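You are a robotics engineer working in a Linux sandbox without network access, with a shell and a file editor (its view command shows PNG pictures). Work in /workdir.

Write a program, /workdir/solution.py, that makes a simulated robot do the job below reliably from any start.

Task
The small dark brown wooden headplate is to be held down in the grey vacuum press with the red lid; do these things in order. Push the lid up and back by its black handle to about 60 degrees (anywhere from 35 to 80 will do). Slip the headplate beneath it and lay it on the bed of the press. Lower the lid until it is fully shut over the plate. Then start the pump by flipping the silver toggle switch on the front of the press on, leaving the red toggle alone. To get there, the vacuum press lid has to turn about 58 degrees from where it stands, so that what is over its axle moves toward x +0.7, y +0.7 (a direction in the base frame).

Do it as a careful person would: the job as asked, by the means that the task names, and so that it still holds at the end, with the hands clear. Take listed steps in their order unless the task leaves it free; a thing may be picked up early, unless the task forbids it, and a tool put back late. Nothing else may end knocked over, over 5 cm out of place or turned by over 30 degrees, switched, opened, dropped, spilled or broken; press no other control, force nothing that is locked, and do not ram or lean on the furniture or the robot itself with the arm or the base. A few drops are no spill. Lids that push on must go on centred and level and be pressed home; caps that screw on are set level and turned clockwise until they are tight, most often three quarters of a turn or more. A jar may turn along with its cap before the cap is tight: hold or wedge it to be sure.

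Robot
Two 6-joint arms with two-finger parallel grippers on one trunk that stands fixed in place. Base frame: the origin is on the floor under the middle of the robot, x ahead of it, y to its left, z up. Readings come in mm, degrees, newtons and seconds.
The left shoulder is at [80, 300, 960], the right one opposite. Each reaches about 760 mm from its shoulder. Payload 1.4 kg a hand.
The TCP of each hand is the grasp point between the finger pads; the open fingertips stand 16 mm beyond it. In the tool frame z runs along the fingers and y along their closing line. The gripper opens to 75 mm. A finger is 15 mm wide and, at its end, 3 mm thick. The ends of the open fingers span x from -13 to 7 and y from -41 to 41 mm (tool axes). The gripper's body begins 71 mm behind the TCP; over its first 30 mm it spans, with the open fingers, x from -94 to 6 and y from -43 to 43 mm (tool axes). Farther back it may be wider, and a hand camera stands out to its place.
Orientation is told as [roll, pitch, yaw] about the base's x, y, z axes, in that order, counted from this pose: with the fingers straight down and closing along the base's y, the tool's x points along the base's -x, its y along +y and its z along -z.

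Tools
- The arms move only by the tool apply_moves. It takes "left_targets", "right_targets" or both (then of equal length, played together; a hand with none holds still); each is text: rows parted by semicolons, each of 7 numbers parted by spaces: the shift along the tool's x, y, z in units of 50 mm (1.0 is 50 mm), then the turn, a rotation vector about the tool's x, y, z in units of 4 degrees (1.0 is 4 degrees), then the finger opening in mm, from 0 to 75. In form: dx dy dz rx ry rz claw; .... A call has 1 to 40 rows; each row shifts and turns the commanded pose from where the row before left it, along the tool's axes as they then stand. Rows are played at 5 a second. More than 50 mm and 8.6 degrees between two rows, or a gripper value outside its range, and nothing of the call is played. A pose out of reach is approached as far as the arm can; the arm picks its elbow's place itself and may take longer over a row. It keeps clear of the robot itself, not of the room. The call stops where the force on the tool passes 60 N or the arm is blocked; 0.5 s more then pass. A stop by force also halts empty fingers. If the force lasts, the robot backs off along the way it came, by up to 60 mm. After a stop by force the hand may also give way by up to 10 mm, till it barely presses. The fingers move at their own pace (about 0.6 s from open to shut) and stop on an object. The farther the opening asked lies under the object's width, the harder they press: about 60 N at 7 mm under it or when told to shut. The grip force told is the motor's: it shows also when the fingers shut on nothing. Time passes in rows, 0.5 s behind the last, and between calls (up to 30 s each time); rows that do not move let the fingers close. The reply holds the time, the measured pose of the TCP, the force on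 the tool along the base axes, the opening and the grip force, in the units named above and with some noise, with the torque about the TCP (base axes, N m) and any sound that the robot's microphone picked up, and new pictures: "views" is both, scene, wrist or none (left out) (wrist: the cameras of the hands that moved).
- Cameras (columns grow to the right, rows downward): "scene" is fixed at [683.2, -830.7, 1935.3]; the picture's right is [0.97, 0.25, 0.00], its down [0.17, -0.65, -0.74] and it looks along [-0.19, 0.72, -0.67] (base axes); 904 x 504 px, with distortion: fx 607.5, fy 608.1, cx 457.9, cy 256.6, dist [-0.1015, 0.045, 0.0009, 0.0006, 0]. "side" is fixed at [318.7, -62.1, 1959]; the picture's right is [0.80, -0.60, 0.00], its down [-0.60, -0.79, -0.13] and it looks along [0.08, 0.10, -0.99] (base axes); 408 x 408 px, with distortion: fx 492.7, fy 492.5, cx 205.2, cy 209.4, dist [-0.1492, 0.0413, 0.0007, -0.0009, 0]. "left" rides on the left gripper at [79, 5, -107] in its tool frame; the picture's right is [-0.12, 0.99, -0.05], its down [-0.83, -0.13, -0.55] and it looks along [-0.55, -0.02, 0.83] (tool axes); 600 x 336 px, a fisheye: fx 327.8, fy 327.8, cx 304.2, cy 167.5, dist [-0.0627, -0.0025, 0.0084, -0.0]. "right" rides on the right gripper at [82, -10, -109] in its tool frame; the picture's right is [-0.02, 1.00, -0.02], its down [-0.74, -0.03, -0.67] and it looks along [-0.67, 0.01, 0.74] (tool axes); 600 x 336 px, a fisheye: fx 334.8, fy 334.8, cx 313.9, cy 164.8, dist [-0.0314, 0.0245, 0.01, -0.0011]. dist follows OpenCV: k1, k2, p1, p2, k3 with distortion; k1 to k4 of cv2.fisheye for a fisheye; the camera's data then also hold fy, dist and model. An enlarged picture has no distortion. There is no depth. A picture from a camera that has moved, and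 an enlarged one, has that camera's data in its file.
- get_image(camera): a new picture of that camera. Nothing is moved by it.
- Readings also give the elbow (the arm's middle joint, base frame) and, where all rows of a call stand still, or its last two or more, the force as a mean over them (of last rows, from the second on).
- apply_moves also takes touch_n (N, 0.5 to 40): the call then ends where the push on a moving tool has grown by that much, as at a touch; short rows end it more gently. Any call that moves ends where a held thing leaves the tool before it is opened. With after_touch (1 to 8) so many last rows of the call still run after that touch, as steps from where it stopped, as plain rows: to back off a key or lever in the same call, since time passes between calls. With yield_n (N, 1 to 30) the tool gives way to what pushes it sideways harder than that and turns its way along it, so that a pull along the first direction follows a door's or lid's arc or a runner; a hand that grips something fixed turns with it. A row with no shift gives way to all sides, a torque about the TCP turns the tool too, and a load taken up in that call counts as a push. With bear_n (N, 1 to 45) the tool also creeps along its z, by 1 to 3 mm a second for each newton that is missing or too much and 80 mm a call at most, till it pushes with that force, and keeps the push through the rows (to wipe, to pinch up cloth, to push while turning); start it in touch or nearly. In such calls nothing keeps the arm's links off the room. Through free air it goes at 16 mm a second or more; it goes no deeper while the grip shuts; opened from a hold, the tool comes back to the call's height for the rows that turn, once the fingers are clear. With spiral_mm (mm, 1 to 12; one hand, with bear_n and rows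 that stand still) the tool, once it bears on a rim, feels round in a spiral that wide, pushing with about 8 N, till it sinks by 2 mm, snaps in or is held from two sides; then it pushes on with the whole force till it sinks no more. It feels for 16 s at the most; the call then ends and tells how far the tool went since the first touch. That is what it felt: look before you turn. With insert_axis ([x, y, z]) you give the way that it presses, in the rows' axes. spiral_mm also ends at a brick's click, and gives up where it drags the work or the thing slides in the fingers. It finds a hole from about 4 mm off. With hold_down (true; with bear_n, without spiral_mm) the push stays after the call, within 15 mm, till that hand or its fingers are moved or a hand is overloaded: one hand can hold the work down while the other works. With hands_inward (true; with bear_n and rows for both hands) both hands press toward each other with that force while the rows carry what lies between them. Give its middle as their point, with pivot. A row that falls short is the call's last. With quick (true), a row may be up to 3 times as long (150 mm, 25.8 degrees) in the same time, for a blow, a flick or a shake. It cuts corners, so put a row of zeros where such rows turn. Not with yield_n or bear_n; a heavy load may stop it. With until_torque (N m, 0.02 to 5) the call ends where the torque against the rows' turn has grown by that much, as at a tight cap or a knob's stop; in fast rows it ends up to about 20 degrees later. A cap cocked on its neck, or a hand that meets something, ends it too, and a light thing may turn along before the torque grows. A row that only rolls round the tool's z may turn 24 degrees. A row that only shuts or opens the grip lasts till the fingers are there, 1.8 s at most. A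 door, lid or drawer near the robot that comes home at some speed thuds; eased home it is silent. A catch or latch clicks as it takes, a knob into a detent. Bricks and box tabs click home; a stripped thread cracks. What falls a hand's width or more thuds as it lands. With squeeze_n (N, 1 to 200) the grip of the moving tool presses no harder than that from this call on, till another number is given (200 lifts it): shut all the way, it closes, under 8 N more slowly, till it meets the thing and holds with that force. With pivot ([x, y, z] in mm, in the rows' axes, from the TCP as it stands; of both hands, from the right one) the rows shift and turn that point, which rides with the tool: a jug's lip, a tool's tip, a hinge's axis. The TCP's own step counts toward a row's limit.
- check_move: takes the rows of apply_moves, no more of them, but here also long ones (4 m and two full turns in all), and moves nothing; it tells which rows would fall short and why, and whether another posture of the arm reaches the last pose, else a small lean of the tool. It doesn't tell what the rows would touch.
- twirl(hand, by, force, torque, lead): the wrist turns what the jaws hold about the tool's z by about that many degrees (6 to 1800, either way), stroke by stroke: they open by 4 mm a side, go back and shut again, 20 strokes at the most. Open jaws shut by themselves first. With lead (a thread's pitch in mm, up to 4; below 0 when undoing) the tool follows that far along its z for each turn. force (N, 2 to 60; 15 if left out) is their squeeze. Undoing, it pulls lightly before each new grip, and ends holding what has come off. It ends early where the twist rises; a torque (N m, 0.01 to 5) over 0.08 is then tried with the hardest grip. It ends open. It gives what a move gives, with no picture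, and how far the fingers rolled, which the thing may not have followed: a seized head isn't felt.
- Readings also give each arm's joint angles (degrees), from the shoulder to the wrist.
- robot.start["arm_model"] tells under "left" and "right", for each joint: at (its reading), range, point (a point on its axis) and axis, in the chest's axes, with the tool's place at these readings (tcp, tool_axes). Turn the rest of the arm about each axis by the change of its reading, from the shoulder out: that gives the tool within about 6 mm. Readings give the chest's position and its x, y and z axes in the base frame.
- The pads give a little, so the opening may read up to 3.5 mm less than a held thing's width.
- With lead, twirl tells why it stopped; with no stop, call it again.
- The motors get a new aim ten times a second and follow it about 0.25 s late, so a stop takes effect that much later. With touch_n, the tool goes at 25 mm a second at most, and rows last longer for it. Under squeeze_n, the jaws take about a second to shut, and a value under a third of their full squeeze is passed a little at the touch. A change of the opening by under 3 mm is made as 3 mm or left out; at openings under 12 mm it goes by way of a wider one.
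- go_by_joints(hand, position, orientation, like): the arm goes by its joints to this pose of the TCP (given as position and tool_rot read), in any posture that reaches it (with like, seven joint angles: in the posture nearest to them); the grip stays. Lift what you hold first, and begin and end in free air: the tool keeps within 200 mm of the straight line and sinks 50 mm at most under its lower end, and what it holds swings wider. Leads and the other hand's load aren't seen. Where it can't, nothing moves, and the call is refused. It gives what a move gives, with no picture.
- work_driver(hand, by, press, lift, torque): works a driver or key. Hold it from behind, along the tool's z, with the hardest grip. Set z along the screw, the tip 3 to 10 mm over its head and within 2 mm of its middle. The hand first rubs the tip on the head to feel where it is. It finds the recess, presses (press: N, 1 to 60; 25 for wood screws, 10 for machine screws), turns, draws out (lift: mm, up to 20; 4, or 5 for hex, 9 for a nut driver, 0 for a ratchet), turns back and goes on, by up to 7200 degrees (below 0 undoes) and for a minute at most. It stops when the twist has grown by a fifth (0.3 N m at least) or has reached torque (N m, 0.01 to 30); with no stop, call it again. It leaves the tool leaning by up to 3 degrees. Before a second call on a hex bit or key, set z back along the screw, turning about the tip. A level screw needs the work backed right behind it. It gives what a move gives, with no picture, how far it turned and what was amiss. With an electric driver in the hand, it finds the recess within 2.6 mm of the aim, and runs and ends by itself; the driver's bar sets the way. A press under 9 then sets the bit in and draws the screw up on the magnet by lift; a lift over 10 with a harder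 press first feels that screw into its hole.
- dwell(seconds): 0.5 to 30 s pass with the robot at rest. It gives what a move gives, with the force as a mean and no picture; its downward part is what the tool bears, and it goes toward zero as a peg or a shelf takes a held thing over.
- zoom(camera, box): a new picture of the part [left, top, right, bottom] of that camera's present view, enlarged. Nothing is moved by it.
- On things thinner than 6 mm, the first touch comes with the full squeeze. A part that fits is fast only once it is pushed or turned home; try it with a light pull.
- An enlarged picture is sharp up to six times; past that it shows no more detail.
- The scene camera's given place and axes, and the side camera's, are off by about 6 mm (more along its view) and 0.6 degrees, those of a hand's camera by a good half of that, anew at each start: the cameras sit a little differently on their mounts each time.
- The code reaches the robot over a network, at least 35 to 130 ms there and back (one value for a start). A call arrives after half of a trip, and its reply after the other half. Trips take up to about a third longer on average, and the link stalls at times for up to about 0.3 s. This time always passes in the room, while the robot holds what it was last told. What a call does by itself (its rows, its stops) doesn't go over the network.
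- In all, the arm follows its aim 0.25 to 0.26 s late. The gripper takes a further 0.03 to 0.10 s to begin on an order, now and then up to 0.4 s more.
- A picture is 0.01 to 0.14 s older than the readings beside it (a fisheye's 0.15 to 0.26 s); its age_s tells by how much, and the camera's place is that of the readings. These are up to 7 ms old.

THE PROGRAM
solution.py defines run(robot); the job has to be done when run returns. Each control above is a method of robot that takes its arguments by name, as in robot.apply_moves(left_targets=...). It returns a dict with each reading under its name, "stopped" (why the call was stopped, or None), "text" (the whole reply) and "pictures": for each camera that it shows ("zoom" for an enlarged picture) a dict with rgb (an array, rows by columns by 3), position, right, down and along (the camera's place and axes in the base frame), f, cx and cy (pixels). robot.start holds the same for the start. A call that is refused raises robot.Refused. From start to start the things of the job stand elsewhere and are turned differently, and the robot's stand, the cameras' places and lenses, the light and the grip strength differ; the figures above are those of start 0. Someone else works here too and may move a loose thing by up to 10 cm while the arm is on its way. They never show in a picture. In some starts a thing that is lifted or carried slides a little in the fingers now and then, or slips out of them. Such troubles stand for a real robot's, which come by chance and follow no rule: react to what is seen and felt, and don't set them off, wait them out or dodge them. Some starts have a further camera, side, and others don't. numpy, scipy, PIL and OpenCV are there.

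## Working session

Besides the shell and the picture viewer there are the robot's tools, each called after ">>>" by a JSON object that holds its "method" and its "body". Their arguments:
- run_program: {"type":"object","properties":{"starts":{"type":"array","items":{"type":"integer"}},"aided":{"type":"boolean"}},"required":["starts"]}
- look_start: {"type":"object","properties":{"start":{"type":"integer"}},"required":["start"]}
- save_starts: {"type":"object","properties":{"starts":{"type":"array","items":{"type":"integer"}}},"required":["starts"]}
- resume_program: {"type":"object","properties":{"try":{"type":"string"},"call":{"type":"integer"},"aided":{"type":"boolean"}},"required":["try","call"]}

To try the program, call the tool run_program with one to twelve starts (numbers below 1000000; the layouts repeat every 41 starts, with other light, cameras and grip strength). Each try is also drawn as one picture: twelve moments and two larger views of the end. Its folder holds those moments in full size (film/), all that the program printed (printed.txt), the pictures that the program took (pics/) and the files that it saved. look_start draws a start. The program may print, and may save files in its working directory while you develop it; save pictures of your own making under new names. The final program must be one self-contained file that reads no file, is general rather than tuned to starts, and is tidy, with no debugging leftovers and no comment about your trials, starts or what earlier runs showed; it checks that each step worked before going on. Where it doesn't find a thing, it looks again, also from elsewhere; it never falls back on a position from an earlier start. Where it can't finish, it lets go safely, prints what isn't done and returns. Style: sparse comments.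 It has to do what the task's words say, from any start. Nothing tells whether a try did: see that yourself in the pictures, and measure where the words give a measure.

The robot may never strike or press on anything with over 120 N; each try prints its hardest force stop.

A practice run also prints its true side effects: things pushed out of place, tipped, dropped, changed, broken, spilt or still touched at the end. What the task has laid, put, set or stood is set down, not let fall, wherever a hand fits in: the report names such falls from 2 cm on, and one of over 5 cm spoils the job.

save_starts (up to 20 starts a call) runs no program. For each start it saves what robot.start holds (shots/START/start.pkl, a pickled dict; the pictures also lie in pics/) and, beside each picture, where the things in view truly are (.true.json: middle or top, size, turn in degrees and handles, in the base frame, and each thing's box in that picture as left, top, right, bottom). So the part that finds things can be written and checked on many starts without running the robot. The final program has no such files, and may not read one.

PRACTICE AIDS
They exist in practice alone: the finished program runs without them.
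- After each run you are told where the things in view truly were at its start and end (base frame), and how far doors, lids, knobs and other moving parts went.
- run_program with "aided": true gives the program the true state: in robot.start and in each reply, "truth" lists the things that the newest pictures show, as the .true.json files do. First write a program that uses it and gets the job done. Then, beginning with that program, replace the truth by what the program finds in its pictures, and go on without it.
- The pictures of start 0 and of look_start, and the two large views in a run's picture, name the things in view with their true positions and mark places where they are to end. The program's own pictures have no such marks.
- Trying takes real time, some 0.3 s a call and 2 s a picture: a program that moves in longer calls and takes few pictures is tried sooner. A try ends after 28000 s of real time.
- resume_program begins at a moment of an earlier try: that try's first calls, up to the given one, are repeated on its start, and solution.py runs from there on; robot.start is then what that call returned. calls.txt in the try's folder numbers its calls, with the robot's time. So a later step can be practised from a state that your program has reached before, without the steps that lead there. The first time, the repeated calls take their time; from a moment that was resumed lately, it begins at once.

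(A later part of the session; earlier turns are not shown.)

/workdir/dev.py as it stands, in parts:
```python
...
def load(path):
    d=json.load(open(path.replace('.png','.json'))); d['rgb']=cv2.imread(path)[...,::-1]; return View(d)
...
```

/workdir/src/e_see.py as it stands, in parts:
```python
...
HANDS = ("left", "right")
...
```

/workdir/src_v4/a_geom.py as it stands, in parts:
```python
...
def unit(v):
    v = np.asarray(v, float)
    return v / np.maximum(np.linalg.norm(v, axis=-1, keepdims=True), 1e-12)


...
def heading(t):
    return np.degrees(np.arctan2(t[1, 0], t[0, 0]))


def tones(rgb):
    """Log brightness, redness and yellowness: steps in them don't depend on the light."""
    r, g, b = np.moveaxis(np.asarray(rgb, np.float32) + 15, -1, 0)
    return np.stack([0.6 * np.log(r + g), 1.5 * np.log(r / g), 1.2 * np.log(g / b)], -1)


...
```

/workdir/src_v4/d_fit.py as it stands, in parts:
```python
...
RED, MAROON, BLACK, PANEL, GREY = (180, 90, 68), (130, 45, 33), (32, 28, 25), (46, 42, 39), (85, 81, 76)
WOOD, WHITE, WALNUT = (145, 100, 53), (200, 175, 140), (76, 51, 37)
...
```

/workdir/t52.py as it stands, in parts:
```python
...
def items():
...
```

```bash
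cd /workdir && cat src/a_geom.py src/b_kin.py src/f_arm.py; cat mk ed.py
```

```text
import collections
import itertools
import re

import cv2
import numpy as np
from scipy.optimize import least_squares
from scipy.spatial.transform import Rotation

EX, EY, EZ = np.eye(3)


def unit(v):
    v = np.asarray(v, float)
    return v / np.maximum(np.linalg.norm(v, axis=-1, keepdims=True), 1e-12)


def turn(axis, degrees):
    """Rotation matrices about x, y or z (0, 1, 2), for one angle or an array."""
    a = np.radians(np.asarray(degrees, float))
    i, j = (axis + 1) % 3, (axis + 2) % 3
    m = np.zeros(a.shape + (3, 3))
    m[..., axis, axis] = 1
    m[..., i, i] = m[..., j, j] = np.cos(a)
    m[..., j, i] = np.sin(a)
    m[..., i, j] = -np.sin(a)
    return m


def frame(rot=np.eye(3), at=(0, 0, 0)):
    rot, at = np.asarray(rot, float), np.asarray(at, float)
    t = np.zeros(np.broadcast_shapes(rot.shape[:-2], at.shape[:-1]) + (4, 4))
    t[..., :3, :3], t[..., :3, 3], t[..., 3, 3] = rot, at, 1
    return t


def shift(x, y, z):
    return frame(at=(x, y, z))


def inv(t):
    rot = np.swapaxes(t[..., :3, :3], -1, -2)
    return frame(rot, -(rot @ t[..., :3, 3:])[..., 0])


def carry(t, points):
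    points = np.asarray(points, float)
    if points.ndim == 1:
        return t[..., :3, :3] @ points + t[..., :3, 3]
    return points @ np.swapaxes(t[..., :3, :3], -1, -2) + t[..., None, :3, 3]


def from_step(step):
    """Frame from a shift (mm) and a rotation vector (degrees)."""
    return frame(cv2.Rodrigues(np.radians(np.asarray(step[3:], float)))[0], step[:3])


def to_step(t):
    return np.r_[t[:3, 3], Rotation.from_matrix(t[:3, :3]).as_rotvec(degrees=True)]


def between(a, b, share):
    return a @ from_step(to_step(inv(a) @ b) * share)


def heading(t):
    return np.degrees(np.arctan2(t[1, 0], t[0, 0]))


def tones(rgb):
    """Log brightness, redness and yellowness: steps in them don't depend on the light."""
    r, g, b = np.moveaxis(np.asarray(rgb, np.float32) + 15, -1, 0)
    return np.stack([0.6 * np.log(r + g), 1.5 * np.log(r / g), 1.2 * np.log(g / b)], -1)


def sample(image, pixels):
    at = np.asarray(pixels, np.float32)
    return cv2.remap(image, at[..., 0], at[..., 1], cv2.INTER_LINEAR, borderMode=cv2.BORDER_REPLICATE)


class View:
    """A picture with its lens and the pose of its camera."""

    def __init__(self, picture):
        self.rgb = np.ascontiguousarray(picture["rgb"], np.uint8)
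        self.size = np.array(self.rgb.shape[1::-1])
        axes = np.column_stack([picture[k] for k in ("right", "down", "along")])
        self.pose = frame(Rotation.from_matrix(axes).as_matrix(), picture["position"])
        self.focal = np.array([picture["f"], picture.get("fy") or picture["f"]], float)
        self.centre = np.array([picture["cx"], picture["cy"]], float)
        self.fisheye = picture.get("model") == "fisheye"
        dist = picture.get("dist")
        self.dist = np.r_[[] if dist is None else dist, np.zeros(5)][:5]
        self.smooth = cv2.GaussianBlur(self.rgb.astype(np.float32), (0, 0), 0.6)
        self.hidden = np.zeros(self.rgb.shape[:2], np.uint8)
        self.gradients = {}

    def pixels(self, points):
        """Pixels of points given in the camera's frame."""
        x, y, z = np.moveaxis(np.asarray(points, float), -1, 0)
        k = self.dist
        if self.fisheye:
            r = np.maximum(np.hypot(x, y), 1e-9)
            a = np.minimum(np.arctan2(r, z), 1.5)
            s = a * (1 + k[0] * a**2 + k[1] * a**4 + k[2] * a**6 + k[3] * a**8) / r
            u, v = x * s, y * s
        else:
            z = np.maximum(z, 0.6 * np.hypot(x, y) + 1e-6)
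            x, y = x / z, y / z
            r2 = x * x + y * y
            s = 1 + k[0] * r2 + k[1] * r2**2 + k[4] * r2**3
            u = x * s + 2 * k[2] * x * y + k[3] * (r2 + 2 * x * x)
            v = y * s + k[2] * (r2 + 2 * y * y) + 2 * k[3] * x * y
        return np.stack([u, v], -1) * self.focal + self.centre

    def rays(self, pixels):
        """Unit rays, in the camera's frame, through pixels."""
        flat = ((np.asarray(pixels, float) - self.centre) / self.focal).reshape(-1, 1, 2)
        if self.fisheye:
            flat = cv2.fisheye.undistortPoints(flat, np.eye(3), self.dist[:4])
        else:
            flat = cv2.undistortPoints(flat, np.eye(3), self.dist)
        return unit(np.c_[flat[:, 0], np.ones(len(flat))])

    def holds(self, pixels, border=0):
        return np.all((pixels >= border) & (pixels <= self.size - 1 - border), -1)

    def gradient(self, blur):
        if blur not in self.gradients:
            tone = cv2.GaussianBlur(tones(self.smooth), (0, 0), blur) * (2.5 * blur)
            self.gradients[blur] = np.concatenate(np.gradient(tone, axis=(1, 0)), -1)
        return self.gradients[blur]

    def hide(self, centres, radii):
        """Masks the hull of spheres given in the camera's frame."""
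        around = unit(list(itertools.product((-1, 0, 1), repeat=3)))
        points = (centres[:, None] + radii[:, None, None] * around).reshape(-1, 3)
        if (points[:, 2] > 0).all():
            cv2.fillConvexPoly(self.hidden, cv2.convexHull(self.pixels(points).astype(np.int32)), 255)
from a_geom import *  # build

FOLD = np.array([0, -0.49, 1, -0.51, 0, 0])


class Chain:
    """Kinematics of one arm. Joints: swing, three pitches, wrist lean, wrist roll."""

    def __init__(self, model, chest):
        points = np.array(model["point"], float)[[0, 1, 3, 4, 5, 6]] + chest
        axes = np.array(model["axis"], float)[[0, 1, 3, 4, 5, 6]]
        tool = frame(np.array(model["tool_axes"]).T, np.array(model["tcp"]) + chest)
        self.sign = np.array([axes[0, 2], 1, 1, 1, axes[0, 2], axes[0, 2]]).round()
        q = self.from_reading(model["at"])
        ends = [self.from_reading(end) for end in np.array(model["range"]).T]
        self.low, self.high = np.minimum(*ends), np.maximum(*ends)
        self.base = np.r_[points[0, :2], points[1, 2]]
        wrist = points[4] + axes[4] * (axes[4] @ (points[5] - points[4]))
        self.out = np.linalg.norm(points[1] - self.base)
        self.upper, self.fore = np.linalg.norm(np.diff(points[1:4], axis=0), axis=1)
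        self.neck = np.linalg.norm(wrist - points[3])
        fore = turn(2, -q[0]) @ (points[3] - points[2])
        self.crook = np.degrees(np.arctan2(fore[0], fore[2])) - q[1] - q[2]
        self.hand = -carry(inv(tool), wrist)

    def from_reading(self, angles):
        return (np.array(angles, float)[[0, 1, 3, 4, 5, 6]] - [0, 0, 0, 0, 90, 0]) * self.sign

    def links(self, q):
        """Frames of upper arm, forearm, wrist housing, wrist and tool."""
        q = np.asarray(q, float)
        swing = turn(2, q[..., 0])
        pitch = np.cumsum(q[..., 1:4], -1)
        upper = swing @ turn(1, pitch[..., 0])
        fore = swing @ turn(1, pitch[..., 1] + self.crook)
        neck = swing @ turn(1, pitch[..., 2])
        tool = neck @ turn(0, q[..., 4]) @ turn(2, q[..., 5])
        shoulder = self.base + self.out * swing[..., 0]
        elbow = shoulder + self.upper * upper[..., 2]
        knuckle = elbow + self.fore * fore[..., 2]
        wrist = knuckle + self.neck * neck[..., 2]
        return (frame(upper, shoulder), frame(fore, elbow), frame(neck, knuckle),
                frame(tool, wrist + tool @ self.hand))

    def tool(self, q):
        return self.links(q)[-1]

    def solve(self, tool):
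        """Joint angles for tool poses. For those out of reach the elbow comes out straight."""
        rot = tool[..., :3, :3]
        wrist = tool[..., :3, 3] - rot @ self.hand - self.base
        swing = np.degrees(np.arctan2(wrist[..., 1], wrist[..., 0]))
        m = turn(2, -swing) @ rot
        lean = np.arcsin(np.clip(-m[..., 1, 2], -1, 1))
        pitch = (np.arctan2(m[..., 0, 2], m[..., 2, 2]) + 0.7) % (2 * np.pi) - 0.7
        roll = np.arctan2(m[..., 1, 0], m[..., 1, 1])
        r = np.hypot(wrist[..., 0], wrist[..., 1]) - self.out - self.neck * np.sin(pitch)
        z = wrist[..., 2] - self.neck * np.cos(pitch)
        cos = (r * r + z * z - self.upper**2 - self.fore**2) / (2 * self.upper * self.fore)
        bend = np.arccos(np.clip(cos, -1, 1))
        lift = np.arctan2(r, z) - np.arctan2(self.fore * np.sin(bend), self.upper + self.fore * np.cos(bend))
        q = np.degrees(np.stack([np.radians(swing), lift, bend, pitch - lift - bend, lean, roll], -1))
        return q + np.array([0, 0, -1, 1, 0, 0]) * self.crook

    def bent(self, q, least):
        """The posture drawn in, straight toward the shoulder, till the elbow has this much bend."""
        return q + np.maximum(least - self.crook - q[..., 2:3], 0) * FOLD

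    def spare(self, q):
        """Degrees left to the nearest joint limit, or a like measure for the straight elbow."""
        bend = np.maximum(q[..., 2] + self.crook, 0)
        return np.minimum(np.minimum(q - self.low, self.high - q).min(-1), bend**2 / 66)
from e_see import *  # build

STIFFNESS = np.array([80, 80, 80, 10, 10, 10]) * 1000 * np.radians(1)**2
DROOP, FLEX = np.array([0, 0.45, 0.45, 0, 0, 0]), np.array([0, 0.0065, 0, 0, -0.002, 0])
FRICTION = np.array([0.2, 0.62, 0.38, 0.35, 0.35, 0.35])  # degrees that a joint's aim must lead before it moves
LEAST_BEND = 8.0
ROW_UNITS = np.array([50, 50, 50, 4, 4, 4])
DOWN = np.diag([-1.0, 1.0, -1.0])


class Setback(Exception):
    """A step went wrong in a way that a new attempt may mend."""


def distance(a, b):
    """Difference of two poses in mm, a degree counting as one."""
    return np.linalg.norm(to_step(inv(a) @ b))


class Arm:
    """Moves one arm. Joint angles are the true ones, and poses are in the press frame."""

    def __init__(self, robot, hand, survey):
        self.robot, self.hand, self.survey = robot, hand, survey
        self.reading = robot.start
        self.chain = Chain(robot.start["arm_model"][hand], np.array(robot.start["chest position"]))
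        self.aim = self.as_read()
        self.home = self.chain.solve(self.aim)
        self.mount = inv(self.aim) @ View(robot.start["pictures"][hand]).pose
        self.trim, self.strain = np.zeros((2, 6))
        self.gap, self.load, self.way_out = WIDE, None, None
        self.sightings, self.sighted_at = 0, self.home

    def read(self, name):
        return self.reading[f"{self.hand}_{name}"]

    def as_read(self):
        rot = Rotation.from_euler("xyz", self.read("tool_rot"), degrees=True).as_matrix()
        return frame(rot @ DOWN, self.read("position"))

    def offsets(self, read, state=None):
        """How far the joints are from their readings. Each has an error of its own; a shift of the whole arm
        cancels these at the first pose, but fades where it would take much turning, as with a straight elbow."""
        own = self.survey.error((self.hand, "joints"), state) + DROOP
        home, true = self.chain.tool([self.home, self.home + own])[:, :3, 3]
        stand = np.r_[home - true - 2 * EX, 0, -own[1] - 0.8 * own[2], -own[0]]
        stand += self.survey.error((self.hand, "stand"), state)
        tool = self.chain.tool(np.maximum(read, [-360, -360, 2 - self.chain.crook, -360, -360, -360]))
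        nudged = frame(at=home) @ from_step(stand / 1e4) @ frame(at=-home) @ tool
        moved = 1e4 * (self.chain.solve(nudged) - self.chain.solve(tool))
        return own + FLEX * (read - self.home) + moved / np.maximum(np.abs(moved).max(-1, keepdims=True) / 7.7, 1)

    def joints(self, as_read=None, state=None):
        read = self.chain.solve(self.as_read() if as_read is None else as_read)
        return read + self.offsets(read, state)

    def to_reading(self, q, rounds=6):
        read = q - self.offsets(q)
        for _ in range(rounds):
            read += 0.7 * (q - self.offsets(read) - read)
        return read

    def spare(self, q):
        return np.minimum(self.chain.spare(q), self.chain.spare(self.to_reading(q, 1)))

    def lens(self, state=None):
        return self.mount @ from_step(self.survey.error((self.hand, "lens"), state))

    def here(self):
        return inv(self.survey.press()) @ self.chain.tool(self.joints())

    def solve(self, poses):
        return self.chain.solve(self.survey.press() @ poses)

    def balls(self):
        centres, radii = arm_balls(self.chain, self.joints(), hand_balls(self.lens(), WIDE, self.load))
        return carry(inv(self.survey.press()), centres), radii

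    def lag(self):
        """How far each joint trails its aim."""
        return self.chain.solve(self.aim) - self.chain.solve(self.as_read())

    def strains(self, start, aims, gain=1.0):
        """How much of each joint's friction is taken up, as its aim goes from a pose through these."""
        steps = gain * np.diff([self.chain.solve(start), *aims], axis=0)
        sums = itertools.accumulate([self.strain, *steps], lambda a, b: np.clip(a + b, -FRICTION, FRICTION))
        return np.array(list(sums)[1:])

    def play(self, aims):
        """Aims at one set of joint readings after the other."""
        aims = np.clip(self.chain.bent(aims, 2), self.chain.low + 0.5, self.chain.high - 0.5)
        self.strain, marks = self.strains(self.aim, aims)[-1], [self.aim]
        for pose in self.chain.tool(aims):
            step = to_step(inv(marks[-1]) @ pose)
            parts = int(max(np.linalg.norm(step[:3]) / 40, np.linalg.norm(step[3:]) / 8)) + 1
            marks += [between(marks[-1], pose, (k + 1) / parts) for k in range(parts)]
        rows = [np.r_[to_step(inv(a) @ b) / ROW_UNITS, self.gap] for a, b in zip(marks, marks[1:])]
        for first in range(0, len(rows), 40):
            stopped = self.send(rows[first:first + 40])
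            self.aim = self.as_read() if stopped else marks[:first + 41][-1]
            if stopped and "left the tool" not in stopped:
                raise Setback(f"the {self.hand} arm was {stopped}")
            if stopped and self.load is not None:
                raise Setback("the headplate slipped")
            if stopped:
                done = first + int(re.search(r"\d+|$", stopped).group() or 1)
                return self.play(self.chain.solve(np.array(marks[done:] or marks[-1:])))

    def send(self, rows, **options):
        text = ";".join(" ".join(f"{x:.5f}" for x in row) for row in rows)
        self.reading = self.robot.apply_moves(**{f"{self.hand}_targets": text}, **options)
        return self.reading["stopped"]

    def grip(self, gap, **options):
        self.gap = gap
        if self.send([(0, 0, 0, 0, 0, 0, gap)] * 2, **options):
            self.aim = self.as_read()
        return self.read("finger_gap")

    def pause(self, seconds=0.5):
        self.reading = self.robot.dwell(seconds=seconds)

    def holds_plate(self):
        if self.load is not None:
            self.pause()
            if self.read("finger_gap") < 2 * PLATE_HALF[1] - 8:
                self.load = None
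        return self.load is not None

    def follow(self, path):
        """Plays a path that begins where the arm stands, aiming ahead of the friction. Other lead fades on the way."""
        gone = np.cumsum(np.linalg.norm(np.diff(path, axis=0, prepend=path[:1]) * LEVERS, axis=1))
        reads = self.chain.bent(self.to_reading(path), LEAST_BEND)
        trims = np.clip(1.3 - gone / 300, 0, 1)[:, None] * (self.lag() - self.strain)
        trims += self.strains(self.as_read(), reads, 3)
        self.trim = trims[-1]
        self.play(reads + trims)

    def line(self, pose, step=12.0):
        here = self.here()
        parts = int(distance(here, pose) / step) + 1
        self.follow(self.solve(np.array([between(here, pose, (k + 1) / parts) for k in range(parts)])))

    def settle(self, pose, tolerance=1.8):
        """Goes straight to a pose in free air, and takes out what friction leaves of the way."""
        self.line(pose)
        added = np.zeros(6)
        for attempt in range(8):
            miss = to_step(inv(self.here()) @ pose)
            added += miss
            if np.linalg.norm(miss) < tolerance + 0.25 * attempt or np.linalg.norm(added) > 30:
                break
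            q, goal = self.joints(), self.solve(pose)
            near = goal + (q - goal)[2] * FOLD
            self.follow(np.array([near if distance(*self.chain.tool([near, goal])) < 0.7 * tolerance else goal]))
        if distance(self.here(), pose) > tolerance + 4:
            self.line(self.here() @ from_step(miss - added))
            raise Setback(f"the {self.hand} hand is held up")

    def lead(self, q, force):
        """How far the soft joints must be aimed ahead to push with a force, and the give in mm."""
        points = self.chain.tool(q[..., None, :] + 0.01 * np.eye(7, 6))[..., :3, 3]
        slope = (points[..., :6, :] - points[..., 6:, :]) @ self.survey.press()[:3, :3] / 0.01
        ahead = slope @ force / STIFFNESS
        return ahead, (ahead[..., None] * slope).sum(-2)

    def push(self, q, force, pace=12.0):
        start, aim = self.chain.solve(self.aim), self.to_reading(q) + self.trim + self.lead(q, force)[0]
        self.play(np.linspace(start, aim, int(Space.length([start, aim]) / pace) + 2)[1:])

    def drive(self, poses, contact, stride, most, bearing=np.zeros(3), easing=0.0, finish=0.0):
        """Moves a load along poses, with the push that makes the point of contact keep up; easing is the push
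        (N/mm) that the load is expected to lose. The tool also bears across its way, and with finish it creeps
        up to the end and presses home. Tells the share of the way that was done."""
        points = carry(poses, contact)
        ways, bearing = unit(np.gradient(points, axis=0)), np.broadcast_to(bearing, points.shape)
        marks = np.r_[0, np.cumsum(np.linalg.norm(np.diff(points, axis=0), axis=1))]
        force, step, seat, before = 0.0, 3.0, 0.0, None
        for _ in range(120):
            point = carry(self.here(), contact)
            n = np.linalg.norm(points - point, axis=1).argmin()
            done, sunk = marks[n] + (point - points[n]) @ ways[n], (point - points[n]) @ unit(bearing[n])
            left, lurch = marks[-1] - done, 1.0
            if left < 12 and self.chain.spare(self.chain.solve(self.as_read())) < 1.2:
                break
            if sunk > min(seat + 9, 13) or np.linalg.norm(np.cross(point - points[n], ways[n])) > 20:
                raise Setback(f"the {self.hand} hand slipped off")
            if left < (4 if finish else 1.5) or force > (finish if finish and left < 9 else most):
                break
            if before is not None and done < before + min(0.4 * step, 1.2):
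                force, step = force + 0.6 + 0.1 * abs(force), step / 2
            elif before is not None:
                give = max(self.lead(self.joints(), ways[n])[1] @ ways[n], 1.0)
                force += np.clip(0.9 * (before + step - done) / give, -3, 3)
                step, lurch = min(2 * (done - before), stride), max((done - before) / step, 1)
            step, before = max(min(step, (0.3 if finish else 0.7) * left) / lurch, 2), done
            goal, force, seat = np.abs(marks - done - step).argmin(), force - easing * step, (seat + sunk) / 2
            pose = frame(at=seat * unit(bearing[goal])) @ poses[goal]
            self.push(self.solve(pose), force * ways[goal] + bearing[goal], 1 + 0.4 * step)
        if finish and left < 9:
            self.push(self.solve(poses[-1]), finish * ways[-1] + bearing[-1], 1.5)
        return done / marks[-1]

    def relax(self, lift=0.0):
        """Takes the aim back to where the arm is, so that nothing springs when the grip opens. A lift (N) takes up
        the joints' friction, which would let the hand dip as it draws back."""
        self.push(self.joints(), lift * EZ)

    def withdraw(self):
        """Leaves a place of contact by way_out, a shift in the tool frame."""
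        pose = self.here() @ frame(at=self.way_out)
        try:
            self.line(pose)
        except Setback:
            self.way_out = (inv(self.here()) @ pose)[:3, 3]
            raise
        self.way_out = None

    def let_go(self, lift=0.0):
        """Eases off, frees whatever is between the fingers, and withdraws."""
        self.relax(lift)
        if self.load is None and self.read("finger_gap") > self.gap + 2:
            self.grip(min(self.read("finger_gap") * 1.2 + 6, WIDE))
        self.withdraw()
python build.py a_geom b_kin c_model d_fit e_see f_arm g_cell h_plan i_job $1
def between(p,a,b,new):
    p='src/'+p+'.py';s=open(p).read();i=s.index(a);j=s.index(b,i+1) if b else len(s);open(p,'w').write(s[:i]+new+s[j:])
def rep(p,a,b):
    p='src/'+p+'.py';s=open(p).read();assert s.count(a)==1,(p,a,s.count(a));open(p,'w').write(s.replace(a,b))
```

```bash
cd /workdir && cat t52.py t53.py t54.py off.py lg
```

```text
from off import *
from g_cell import *
import os,re
from multiprocessing import Pool
def items():
    seen=set()
    for d in sorted(glob.glob('runs/*'))[::-1]:
        s=int(d.split('start')[1])
        if not os.path.exists(d+'/dbg.txt') or not os.path.exists(f'shots/{s}'): continue
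        calls=[int(l.split()[0]) for l in open(d+'/calls.txt') if l.split()[-1] in('zoom','get_image')]
        pics=sorted(p for p in glob.glob(d+'/pics/*.png') if '/000_' not in p)
        if len(calls)!=len(pics): continue
        pic=dict(zip(calls,pics));L=open(d+'/dbg.txt').read().split('\n')
        sp={int(l.split()[0]) for l in L if re.search('plate (True|False)',l)};ck={int(l.split()[0]) for l in L if 'plate None' in l}
        for l in L:
            m=re.match(r' *(\d+) +[\d.]+ +look (\w+) .*\[lid (\S+) .*pl \[(.*?)\] (\S+)\]',l)
            if not m or int(m[1]) not in pic: continue
            c,src,lid,p,h=int(m[1]),m[2],float(m[3]),np.array(m[4].split(),float),float(m[5])
            if abs(p[2]-7)>2 and abs(p[2]+107)>2: continue
            if src in HANDS: key=(d,c) if c in sp or c in ck else None
            else: key=(s,src,tuple((p/40).round()),c in sp) if lid>30 else None
            if key and key not in seen: seen.add(key);yield dict(path=pic[c],s=s,src=src,lid=lid,plate=frame(turn(2,h),p),kind='check' if c in ck else 'spot')
def work(it):
    v=load(it['path']);P=press_truth(truth(it['s']));base=inv(v.pose)@P;D=np.array([6,6,8,3,3,3]) if it['src'] in HANDS else np.array(CAMERA_DOUBT)
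    def place(p):
        q=from_step(p*D)@base;return {'press':q,'lid':q@lid_frame(it['lid'])}
    if it['src'] in HANDS:
        c=offline(it['s'],Cell);a=c.arms[HANDS.index(it['src'])];c.mask_hand(a,v)
    f=Fit(v,PRESS_SOLIDS+LID_SOLIDS,BACKDROP,place,6)
    return dict(it,press=place(f.p)['press'],share=f.share,found=f.found.sum(),hidden=np.packbits(v.hidden>0))
if __name__=='__main__':
    old=pickle.load(open('plates.pkl','rb')) if os.path.exists('plates.pkl') else []
    I=[i for i in items() if i['kind']=='spot' and i['path'] not in {o['path'] for o in old}];print(len(I))
    R=old+Pool(2).map(work,I);pickle.dump(R,open('plates.pkl','wb'));print(collections.Counter((r['src'],r['plate'][2,3]>0,r['share']>.6) for r in R))
from off import *
from g_cell import *
from multiprocessing import Pool
ONE=[Box("plate", (-PLATE_HALF, PLATE_HALF), WALNUT)]
def work(it):
    v=load(it['path']);v.hidden=np.unpackbits(it['hidden'])[:v.hidden.size].reshape(v.hidden.shape)*255
    poses={'press':it['press'],'lid':it['press']@lid_frame(it['lid'])};D=np.array([10,10,1,0,0,9]);out=[]
    for k,spot in enumerate([it['plate']@from_step([4,-3,0,0,0,2])]+plate_spots(v,poses,False)+plate_spots(v,poses,True)):
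        o=dict(path=it['path'],src=it['src'],k=k)
        for name,S in(('one',ONE),('two',PLATE_SOLIDS)):
            place=lambda p:{**poses,'plate':it['press']@spot@from_step(p*D)}
            f=Fit(v,S,FIXTURES,place,6);pose=spot@from_step(f.p*D);e=to_step(inv(it['plate'])@pose)
            o[name]=dict(share=f.share,found=f.found.sum(),sd=(np.sqrt(np.diag(f.spread))*D).max(),p=np.linalg.norm(f.p),pose=pose,err=np.hypot(np.linalg.norm(e[:3]),(e[5]+90)%180-90),con=plate_contrast(v,place(f.p)))
        out.append(o)
    return out
if __name__=='__main__':
    I=[i for i in pickle.load(open('plates.pkl','rb')) if i['share']>.6]
    pickle.dump((I,Pool(2).map(work,I)),open('cands.pkl','wb'))
import pickle,numpy as np
np.set_printoptions(precision=2,suppress=True,linewidth=200)
I,C=pickle.load(open('cands.pkl','rb'));Q=[0,3,15,50,85,97,100]
for bed in(0,1):
  for name in('one','two'):
    for true in(1,0):
        S=[o[name] for c in C for o in c if (o[name]['pose'][2,3]>0)==bed and (o[name]['err']<8 and o['k']==0 if true else o[name]['err']>15) and o[name]['con'] and o[name]['con'][3]>.2 and o[name]['found']>=10 and o[name]['share']>.3]
        print('bed' if bed else 'bench',name,'true' if true else 'false',len(S),'share',np.percentile([s['share'] for s in S],Q))
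        if name=='two':
            d=np.array([s['con'][0]-s['con'][2] for s in S]);sd=np.array([s['con'][1] for s in S])
            for j in range(3): print('      d',j,np.percentile(d[:,j],Q),'sd',np.percentile(sd[:,j],Q))
        if true: print('      err',np.percentile([s['err'] for s in S],Q))
from dev import *
import time
class Fake:
    def __init__(s,n): s.start=start(n)
def offline(n,Cell):
    c=Cell(Fake(n));T=truth(n);c.survey.guess=press_truth(T);c.plate=inv(c.survey.guess)@plate_truth(T);c.plate[2,3]=-107;return c
def restore(n,Cell,path):
    c=Cell(Fake(n%41));j,s,A=pickle.load(open(path,'rb'));c.__dict__.update(j);c.survey.__dict__.update(s)
    for a,d in zip(c.arms,A): a.__dict__.update(d)
    return c
#!/bin/bash
# usage: lg run start [from] [count]
grep -v "   fit \|TEXT \['stops so far[^']*'\]" runs/$1_start$2/dbg.txt | sed -e "s/array//g; s/the commanded pose is now the measured one//; s/  */ /g; s/\[ /[/g; s/ \]/]/g" | awk -v a=${3:-0} '$1>=a' | cut -c1-${W:-170} | head -${4:-200}
```

```bash
cd /workdir && cat > t55.py <<'EOF'
from off import *
from g_cell import *
np.set_printoptions(precision=2,suppress=True,linewidth=200)
I,C=pickle.load(open('cands.pkl','rb'));Q=[0,3,15,50,85,97,100]
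def feat(o):
    s=o['two'] if o['two']['pose'][2,3]>0 else o['one'];bed=s['pose'][2,3]>0
    merit=(s['share']-.5)*np.sqrt(s['found'])
    if not s['con']: return s,bed,merit,0,0,0
    top,sd,g,vis=s['con'];e=tones(WALNUT)-tones(PANEL if bed else WOOD)
    return s,bed,merit,(top-g)@unit(e)/np.linalg.norm(e),(top-g)@unit(e)/(np.linalg.norm(sd*unit(e))+.02),vis
print(tones(WALNUT)-tones(PANEL),tones(WALNUT)-tones(WOOD),tones(WALNUT)-tones(BLACK))
for bed in(0,1):
  for true in(1,0):
    F=[feat(o) for c in C for o in c];F=[f for f in F if f[1]==bed and (f[0]['err']<8 if true else f[0]['err']>15) and f[2]>.55 and f[0]['found']>=15 and f[0]['sd']<5]
    print(bed,true,len(F))
    if not F: continue
    for j,n in((2,'merit'),(3,'con'),(4,'snr'),(5,'vis')): print('   ',n,np.percentile([f[j] for f in F],Q))
    print('    p',np.percentile([f[0]['p'] for f in F],Q))
def ok(f,new):
    s,bed,merit,con,snr,vis=f
    return merit>.55 and s['found']>=15 and s['sd']<5 and (not new or (snr>1.5 and vis>.2))
for new in(0,1):
    cnt=collections.Counter()
    for it,c in zip(I,C):
        F=[feat(o) for o in c[1:]];F=[f for f in F if ok(f,new)];b=max(F,key=lambda f:f[2],default=None)
        r='none' if b is None else 'good' if b[0]['err']<8 else 'near' if b[0]['err']<20 else 'BAD'
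        cnt[it['src'] if it['src'] not in HANDS else 'hand',bool(it['plate'][2,3]>0),r]+=1
        if r=='BAD': print(new,it['path'],it['src'],it['plate'][:3,3],b[0]['pose'][:3,3],np.array(b[2:]))
    print(sorted(cnt.items()))
EOF
export OMP_NUM_THREADS=1; python t55.py
```

```text
[0.17 0.38 0.22] [-0.34 -0.01 -0.34] [0.33 0.35 0.2 ]
0 1 214
    merit [0.59 1.27 1.93 2.71 3.62 3.94 4.03]
    con [0.4  0.63 0.76 0.94 1.04 1.18 1.51]
    snr [ 1.48  3.73  5.52  9.46 11.65 13.32 14.78]
    vis [0.18 0.3  0.75 1.   1.   1.   1.  ]
    p [0.04 0.14 0.27 0.49 0.66 4.43 6.9 ]
0 0 3
    merit [0.74 0.77 0.88 1.2  1.48 1.57 1.59]
    con [1.05 1.05 1.06 1.06 1.34 1.44 1.46]
    snr [3.77 3.89 4.38 5.81 8.37 9.25 9.47]
    vis [0.13 0.14 0.17 0.27 0.78 0.96 1.  ]
    p [0.52 0.55 0.66 0.98 3.46 4.31 4.52]
1 1 175
    merit [0.67 1.08 2.45 3.65 4.76 5.48 5.61]
    con [0.   0.74 0.84 0.96 1.04 1.21 1.22]
    snr [ 0.    2.2   3.64  6.38  9.49 10.42 11.06]
    vis [0.   0.41 0.53 1.   1.   1.   1.  ]
    p [0.04 0.21 0.35 0.51 0.89 4.32 5.44]
1 0 9
    merit [0.8  0.81 0.87 1.19 1.58 1.69 1.71]
    con [0.06 0.1  0.34 0.9  0.97 1.03 1.04]
    snr [0.17 0.28 0.9  3.4  4.14 5.36 5.74]
    vis [0.33 0.33 0.33 0.62 0.96 1.   1.  ]
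    p [0.07 0.15 0.41 0.68 1.79 3.83 4.39]
0 runs/023_start8/pics/259_zoom.png scene [-9.4 66.9  7. ] [41.63 59.82  6.98] [1.19 0.99 5.74 0.62]
0 runs/022_start6/pics/167_zoom.png side [-0.7 16.   7. ] [20.18  3.6   7.  ] [1.47 0.89 3.59 0.39]
[(('hand', True, 'good'), 3), (('hand', True, 'none'), 5), (('scene', False, 'good'), 15), (('scene', False, 'near'), 1), (('scene', False, 'none'), 32), (('scene', True, 'BAD'), 1), (('scene', True, 'good'), 38), (('scene', True, 'none'), 3), (('side', False, 'good'), 80), (('side', False, 'none'), 24), (('side', True, 'BAD'), 1), (('side', True, 'good'), 38), (('side', True, 'near'), 1), (('side', True, 'none'), 24)]
1 runs/023_start8/pics/259_zoom.png scene [-9.4 66.9  7. ] [41.63 59.82  6.98] [1.19 0.99 5.74 0.62]
1 runs/022_start6/pics/167_zoom.png side [-0.7 16.   7. ] [20.18  3.6   7.  ] [1.47 0.89 3.59 0.39]
[(('hand', True, 'good'), 3), (('hand', True, 'none'), 5), (('scene', False, 'good'), 15), (('scene', False, 'near'), 1), (('scene', False, 'none'), 32), (('scene', True, 'BAD'), 1), (('scene', True, 'good'), 38), (('scene', True, 'none'), 3), (('side', False, 'good'), 80), (('side', False, 'none'), 24), (('side', True, 'BAD'), 1), (('side', True, 'good'), 38), (('side', True, 'near'), 1), (('side', True, 'none'), 24)]
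```

```bash
cd /workdir && cat >> t55.py <<'EOF'
for it,c in zip(I,C):
    for o in c[1:]:
        f=feat(o)
        if f[0]['err']>15 and f[2]>.2 and f[0]['found']>=12: print(it['path'],it['src'],it['plate'][:3,3],f[0]['pose'][:3,3],round(heading(f[0]['pose'])),np.array(f[2:]),'p %.1f sd %.1f'%(f[0]['p'],f[0]['sd']),f[0]['found'])
EOF
export OMP_NUM_THREADS=1; python t55.py | tail -n +32
```

```text
runs/024_start21/pics/085_zoom.png side [ -26.6  263.2 -107. ] [  14.76  242.18 -106.99] -26 [0.97 0.71 2.46 1.  ] p 3.0 sd 8.7 41
runs/024_start16/pics/082_zoom.png scene [  36.3  299.7 -108. ] [-110.13  308.85 -107.01] 120 [0.21 0.26 1.17 1.  ] p 0.9 sd 6.4 26
runs/024_start11/pics/082_zoom.png side [-100.   269.9 -107. ] [ -93.41  224.38 -107.  ] 97 [0.95 0.98 4.66 0.89] p 0.8 sd 8.6 28
runs/024_start11/pics/082_zoom.png side [-100.   269.9 -107. ] [-107.46  312.15 -107.  ] 101 [ 0.34  1.01 11.73  0.47] p 0.4 sd 9.2 18
runs/024_start11/pics/083_zoom.png scene [-100.   269.9 -107. ] [-101.92  131.73 -107.05] 89 [0.49 1.35 9.61 0.13] p 4.4 sd 2.3 19
runs/024_start11/pics/088_zoom.png side [-100.   269.9 -107. ] [ -93.68  224.23 -106.99] 98 [0.98 0.98 4.66 0.89] p 0.2 sd 8.7 30
runs/024_start11/pics/179_zoom.png scene [ 2.2 -1.8  7. ] [50.79 -2.13  6.97] -1 [1.44 0.92 4.03 0.65] p 0.4 sd 2.4 62
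runs/024_start11/pics/183_zoom.png scene [ 2.2 -1.8  7. ] [-101.89  132.41 -107.08] 89 [1.59 1.46 9.47 0.13] p 4.5 sd 1.8 24
runs/023_start8/pics/259_zoom.png scene [-9.4 66.9  7. ] [41.63 59.82  6.98] 171 [1.19 0.99 5.74 0.62] p 0.4 sd 2.8 55
runs/023_start8/pics/263_zoom.png scene [-9.4 66.9  7. ] [-38.76 107.7    7.32] 82 [0.86 0.77 1.9  0.87] p 4.4 sd 2.3 68
runs/023_start28/pics/170_zoom.png side [  43.   300.4 -107. ] [  66.06  338.79 -106.99] 60 [0.96 0.54 1.63 1.  ] p 0.2 sd 10.0 33
runs/023_start27/pics/092_zoom.png side [ 103.5  277.4 -107. ] [  73.72  299.62 -106.99] -35 [1.32 0.71 2.16 1.  ] p 4.0 sd 7.4 41
runs/023_start14/pics/083_zoom.png side [  32.5  288.8 -107. ] [  76.    294.53 -107.  ] 5 [1.15 0.68 4.74 0.61] p 0.6 sd 7.9 21
runs/023_start14/pics/089_zoom.png side [  32.5  288.8 -107. ] [   6.33  286.68 -107.  ] 8 [1.11 0.9  2.88 1.  ] p 1.7 sd 8.0 44
runs/023_start14/pics/328_zoom.png scene [ 6.9 -0.8  7. ] [-29.31 -34.42   7.22] 88 [0.44 0.12 0.34 1.  ] p 1.5 sd 3.4 41
runs/023_start13/pics/138_zoom.png side [ 3.1 -0.7  7. ] [21.02 -0.41  7.01] 0 [1.6  0.9  2.71 0.33] p 0.7 sd 3.6 24
runs/022_start8/pics/166_zoom.png scene [ -45.8  295.2 -107. ] [ -57.88  330.06 -107.01] 112 [0.74 1.06 3.77 1.  ] p 1.0 sd 4.3 19
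runs/022_start6/pics/127_zoom.png scene [  80.6  284.5 -107. ] [  95.32  325.61 -106.97] 71 [0.39 0.49 1.33 1.  ] p 2.1 sd 9.3 26
runs/022_start6/pics/167_zoom.png side [-0.7 16.   7. ] [20.18  3.6   7.  ] 150 [1.47 0.89 3.59 0.39] p 0.1 sd 3.1 24
runs/022_start28/pics/170_zoom.png side [   9.1  294.8 -107. ] [  33.8   334.05 -107.  ] 59 [0.95 0.52 1.7  1.  ] p 2.0 sd 9.4 37
runs/022_start28/pics/170_zoom.png side [   9.1  294.8 -107. ] [ -11.84  258.44 -106.98] 59 [0.65 1.06 3.06 0.85] p 0.5 sd 9.5 28
runs/019_start10/pics/079_zoom.png side [  14.2  254.4 -107. ] [  59.58  256.99 -106.99] -176 [0.89 0.56 2.13 1.  ] p 1.4 sd 9.8 38
runs/019_start10/pics/086_zoom.png side [  14.2  254.4 -107. ] [  50.59  256.5  -107.  ] -175 [1.15 0.6  2.39 1.  ] p 1.7 sd 8.6 42
runs/019_start10/pics/168_zoom.png side [ -37.6  285.9 -107. ] [ -61.56  281.3  -107.01] 8 [0.24 1.1  3.53 1.  ] p 1.5 sd 2.8 31
runs/018_start4/pics/181_zoom.png scene [-15.8  70.5   7. ] [15.69 35.9   7.07] 90 [0.8  1.04 4.17 0.33] p 0.7 sd 2.7 44
runs/018_start4/pics/185_zoom.png scene [-15.8  70.5   7. ] [-50.84  36.62   7.1 ] 90 [0.41 0.98 2.18 0.86] p 1.2 sd 2.0 59
runs/018_start4/pics/185_zoom.png scene [-15.8  70.5   7. ] [18.73 36.08  7.03] 90 [0.43 1.17 5.94 0.31] p 0.4 sd 2.4 37
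runs/018_start23/pics/080_zoom.png side [  15.8  311.9 -107. ] [  47.04  350.49 -107.02] 96 [0.28 0.04 0.14 1.  ] p 1.0 sd 3.9 19
runs/018_start23/pics/080_zoom.png side [  15.8  311.9 -107. ] [ -27.51  306.33 -106.98] 7 [1.32 0.9  2.33 1.  ] p 0.8 sd 9.8 39
runs/018_start23/pics/128_zoom.png side [ -43.   299.3 -107. ] [ -78.84  330.06 -107.01] 93 [1.2  1.05 5.81 0.27] p 0.5 sd 4.1 16
runs/018_start23/pics/178_zoom.png side [-13.   -1.9   7. ] [-141.75  -84.27 -106.99] 93 [0.39 1.13 3.98 0.62] p 0.7 sd 4.9 15
runs/018_start23/pics/179_zoom.png scene [-13.   -1.9   7. ] [-47.43 -35.7    7.08] 90 [0.36 0.32 0.96 1.  ] p 0.8 sd 2.3 46
runs/018_start20/pics/081_zoom.png side [ -81.  294. -107.] [ -37.11  299.06 -106.99] 8 [0.9  0.69 2.54 1.  ] p 0.9 sd 9.8 41
runs/018_start17/pics/083_zoom.png scene [  -1.3  276.4 -107. ] [ -48.95  256.32 -107.06] 158 [1.03 0.85 6.62 0.3 ] p 0.7 sd 3.2 14
runs/013_start4/pics/162_zoom.png scene [-15.5  34.2   7. ] [-51.26   0.93   7.06] 88 [0.48 1.05 2.27 0.71] p 0.8 sd 2.0 60
runs/013_start3/pics/078_zoom.png scene [  51.7  268.7 -107. ] [   1.04  263.1  -107.06] 51 [1.13 1.   6.55 0.35] p 0.6 sd 4.1 13
runs/013_start28/pics/186_zoom.png side [-26.  -2.   7.] [-63.59  33.47   6.99] 93 [0.23 0.22 0.63 0.99] p 0.7 sd 1.7 22
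runs/013_start28/pics/187_zoom.png side [-26.  -2.   7.] [-63.46  33.75   6.99] 93 [1.05 0.23 0.64 0.99] p 0.7 sd 1.7 27
runs/013_start28/pics/188_zoom.png scene [-26.  -2.   7.] [-63.31 -36.2    7.02] 88 [0.9  0.06 0.17 1.  ] p 0.5 sd 1.6 76
runs/013_start24/pics/131_zoom.png side [-123.   286.2 -107. ] [-145.74  292.   -106.98] -17 [1.3  1.01 4.79 1.  ] p 2.9 sd 6.8 39
runs/013_start18/pics/071_zoom.png side [ -26.1  265.6 -108. ] [ -28.53  235.48 -106.99] 85 [0.52 0.93 5.54 0.98] p 1.3 sd 8.3 36
runs/013_start18/pics/076_zoom.png side [ -26.1  265.6 -108. ] [ -29.57  224.11 -107.  ] 86 [0.84 0.93 5.56 0.88] p 0.5 sd 9.8 29
runs/013_start18/pics/191_zoom.png scene [ 9.8 -4.6  6. ] [-24.93 -37.41   7.09] 90 [0.29 0.12 0.31 1.  ] p 1.1 sd 1.8 43
runs/013_start18/pics/191_zoom.png scene [ 9.8 -4.6  6. ] [51.71 -1.95  7.  ] 2 [1.45 0.96 6.12 0.49] p 1.5 sd 9.1 55
runs/012_start2/pics/179_zoom.png scene [-10.6  50.8   7. ] [-33.17  95.59   7.16] 72 [0.25 0.15 0.38 0.98] p 3.5 sd 2.2 61
runs/012_start1/pics/125_zoom.png side [  12.6  248.6 -107. ] [  54.72  257.65 -106.98] 12 [0.79 0.68 2.37 1.  ] p 1.5 sd 9.8 36
runs/012_start1/pics/125_zoom.png side [  12.6  248.6 -107. ] [ -12.73  207.05 -107.  ] 104 [0.39 0.89 3.98 0.63] p 0.4 sd 3.2 15
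runs/011_start0/pics/127_zoom.png scene [-13.4  33.    7. ] [-36.45  78.44   7.09] 72 [0.27 0.17 0.45 1.  ] p 1.6 sd 1.6 66
```

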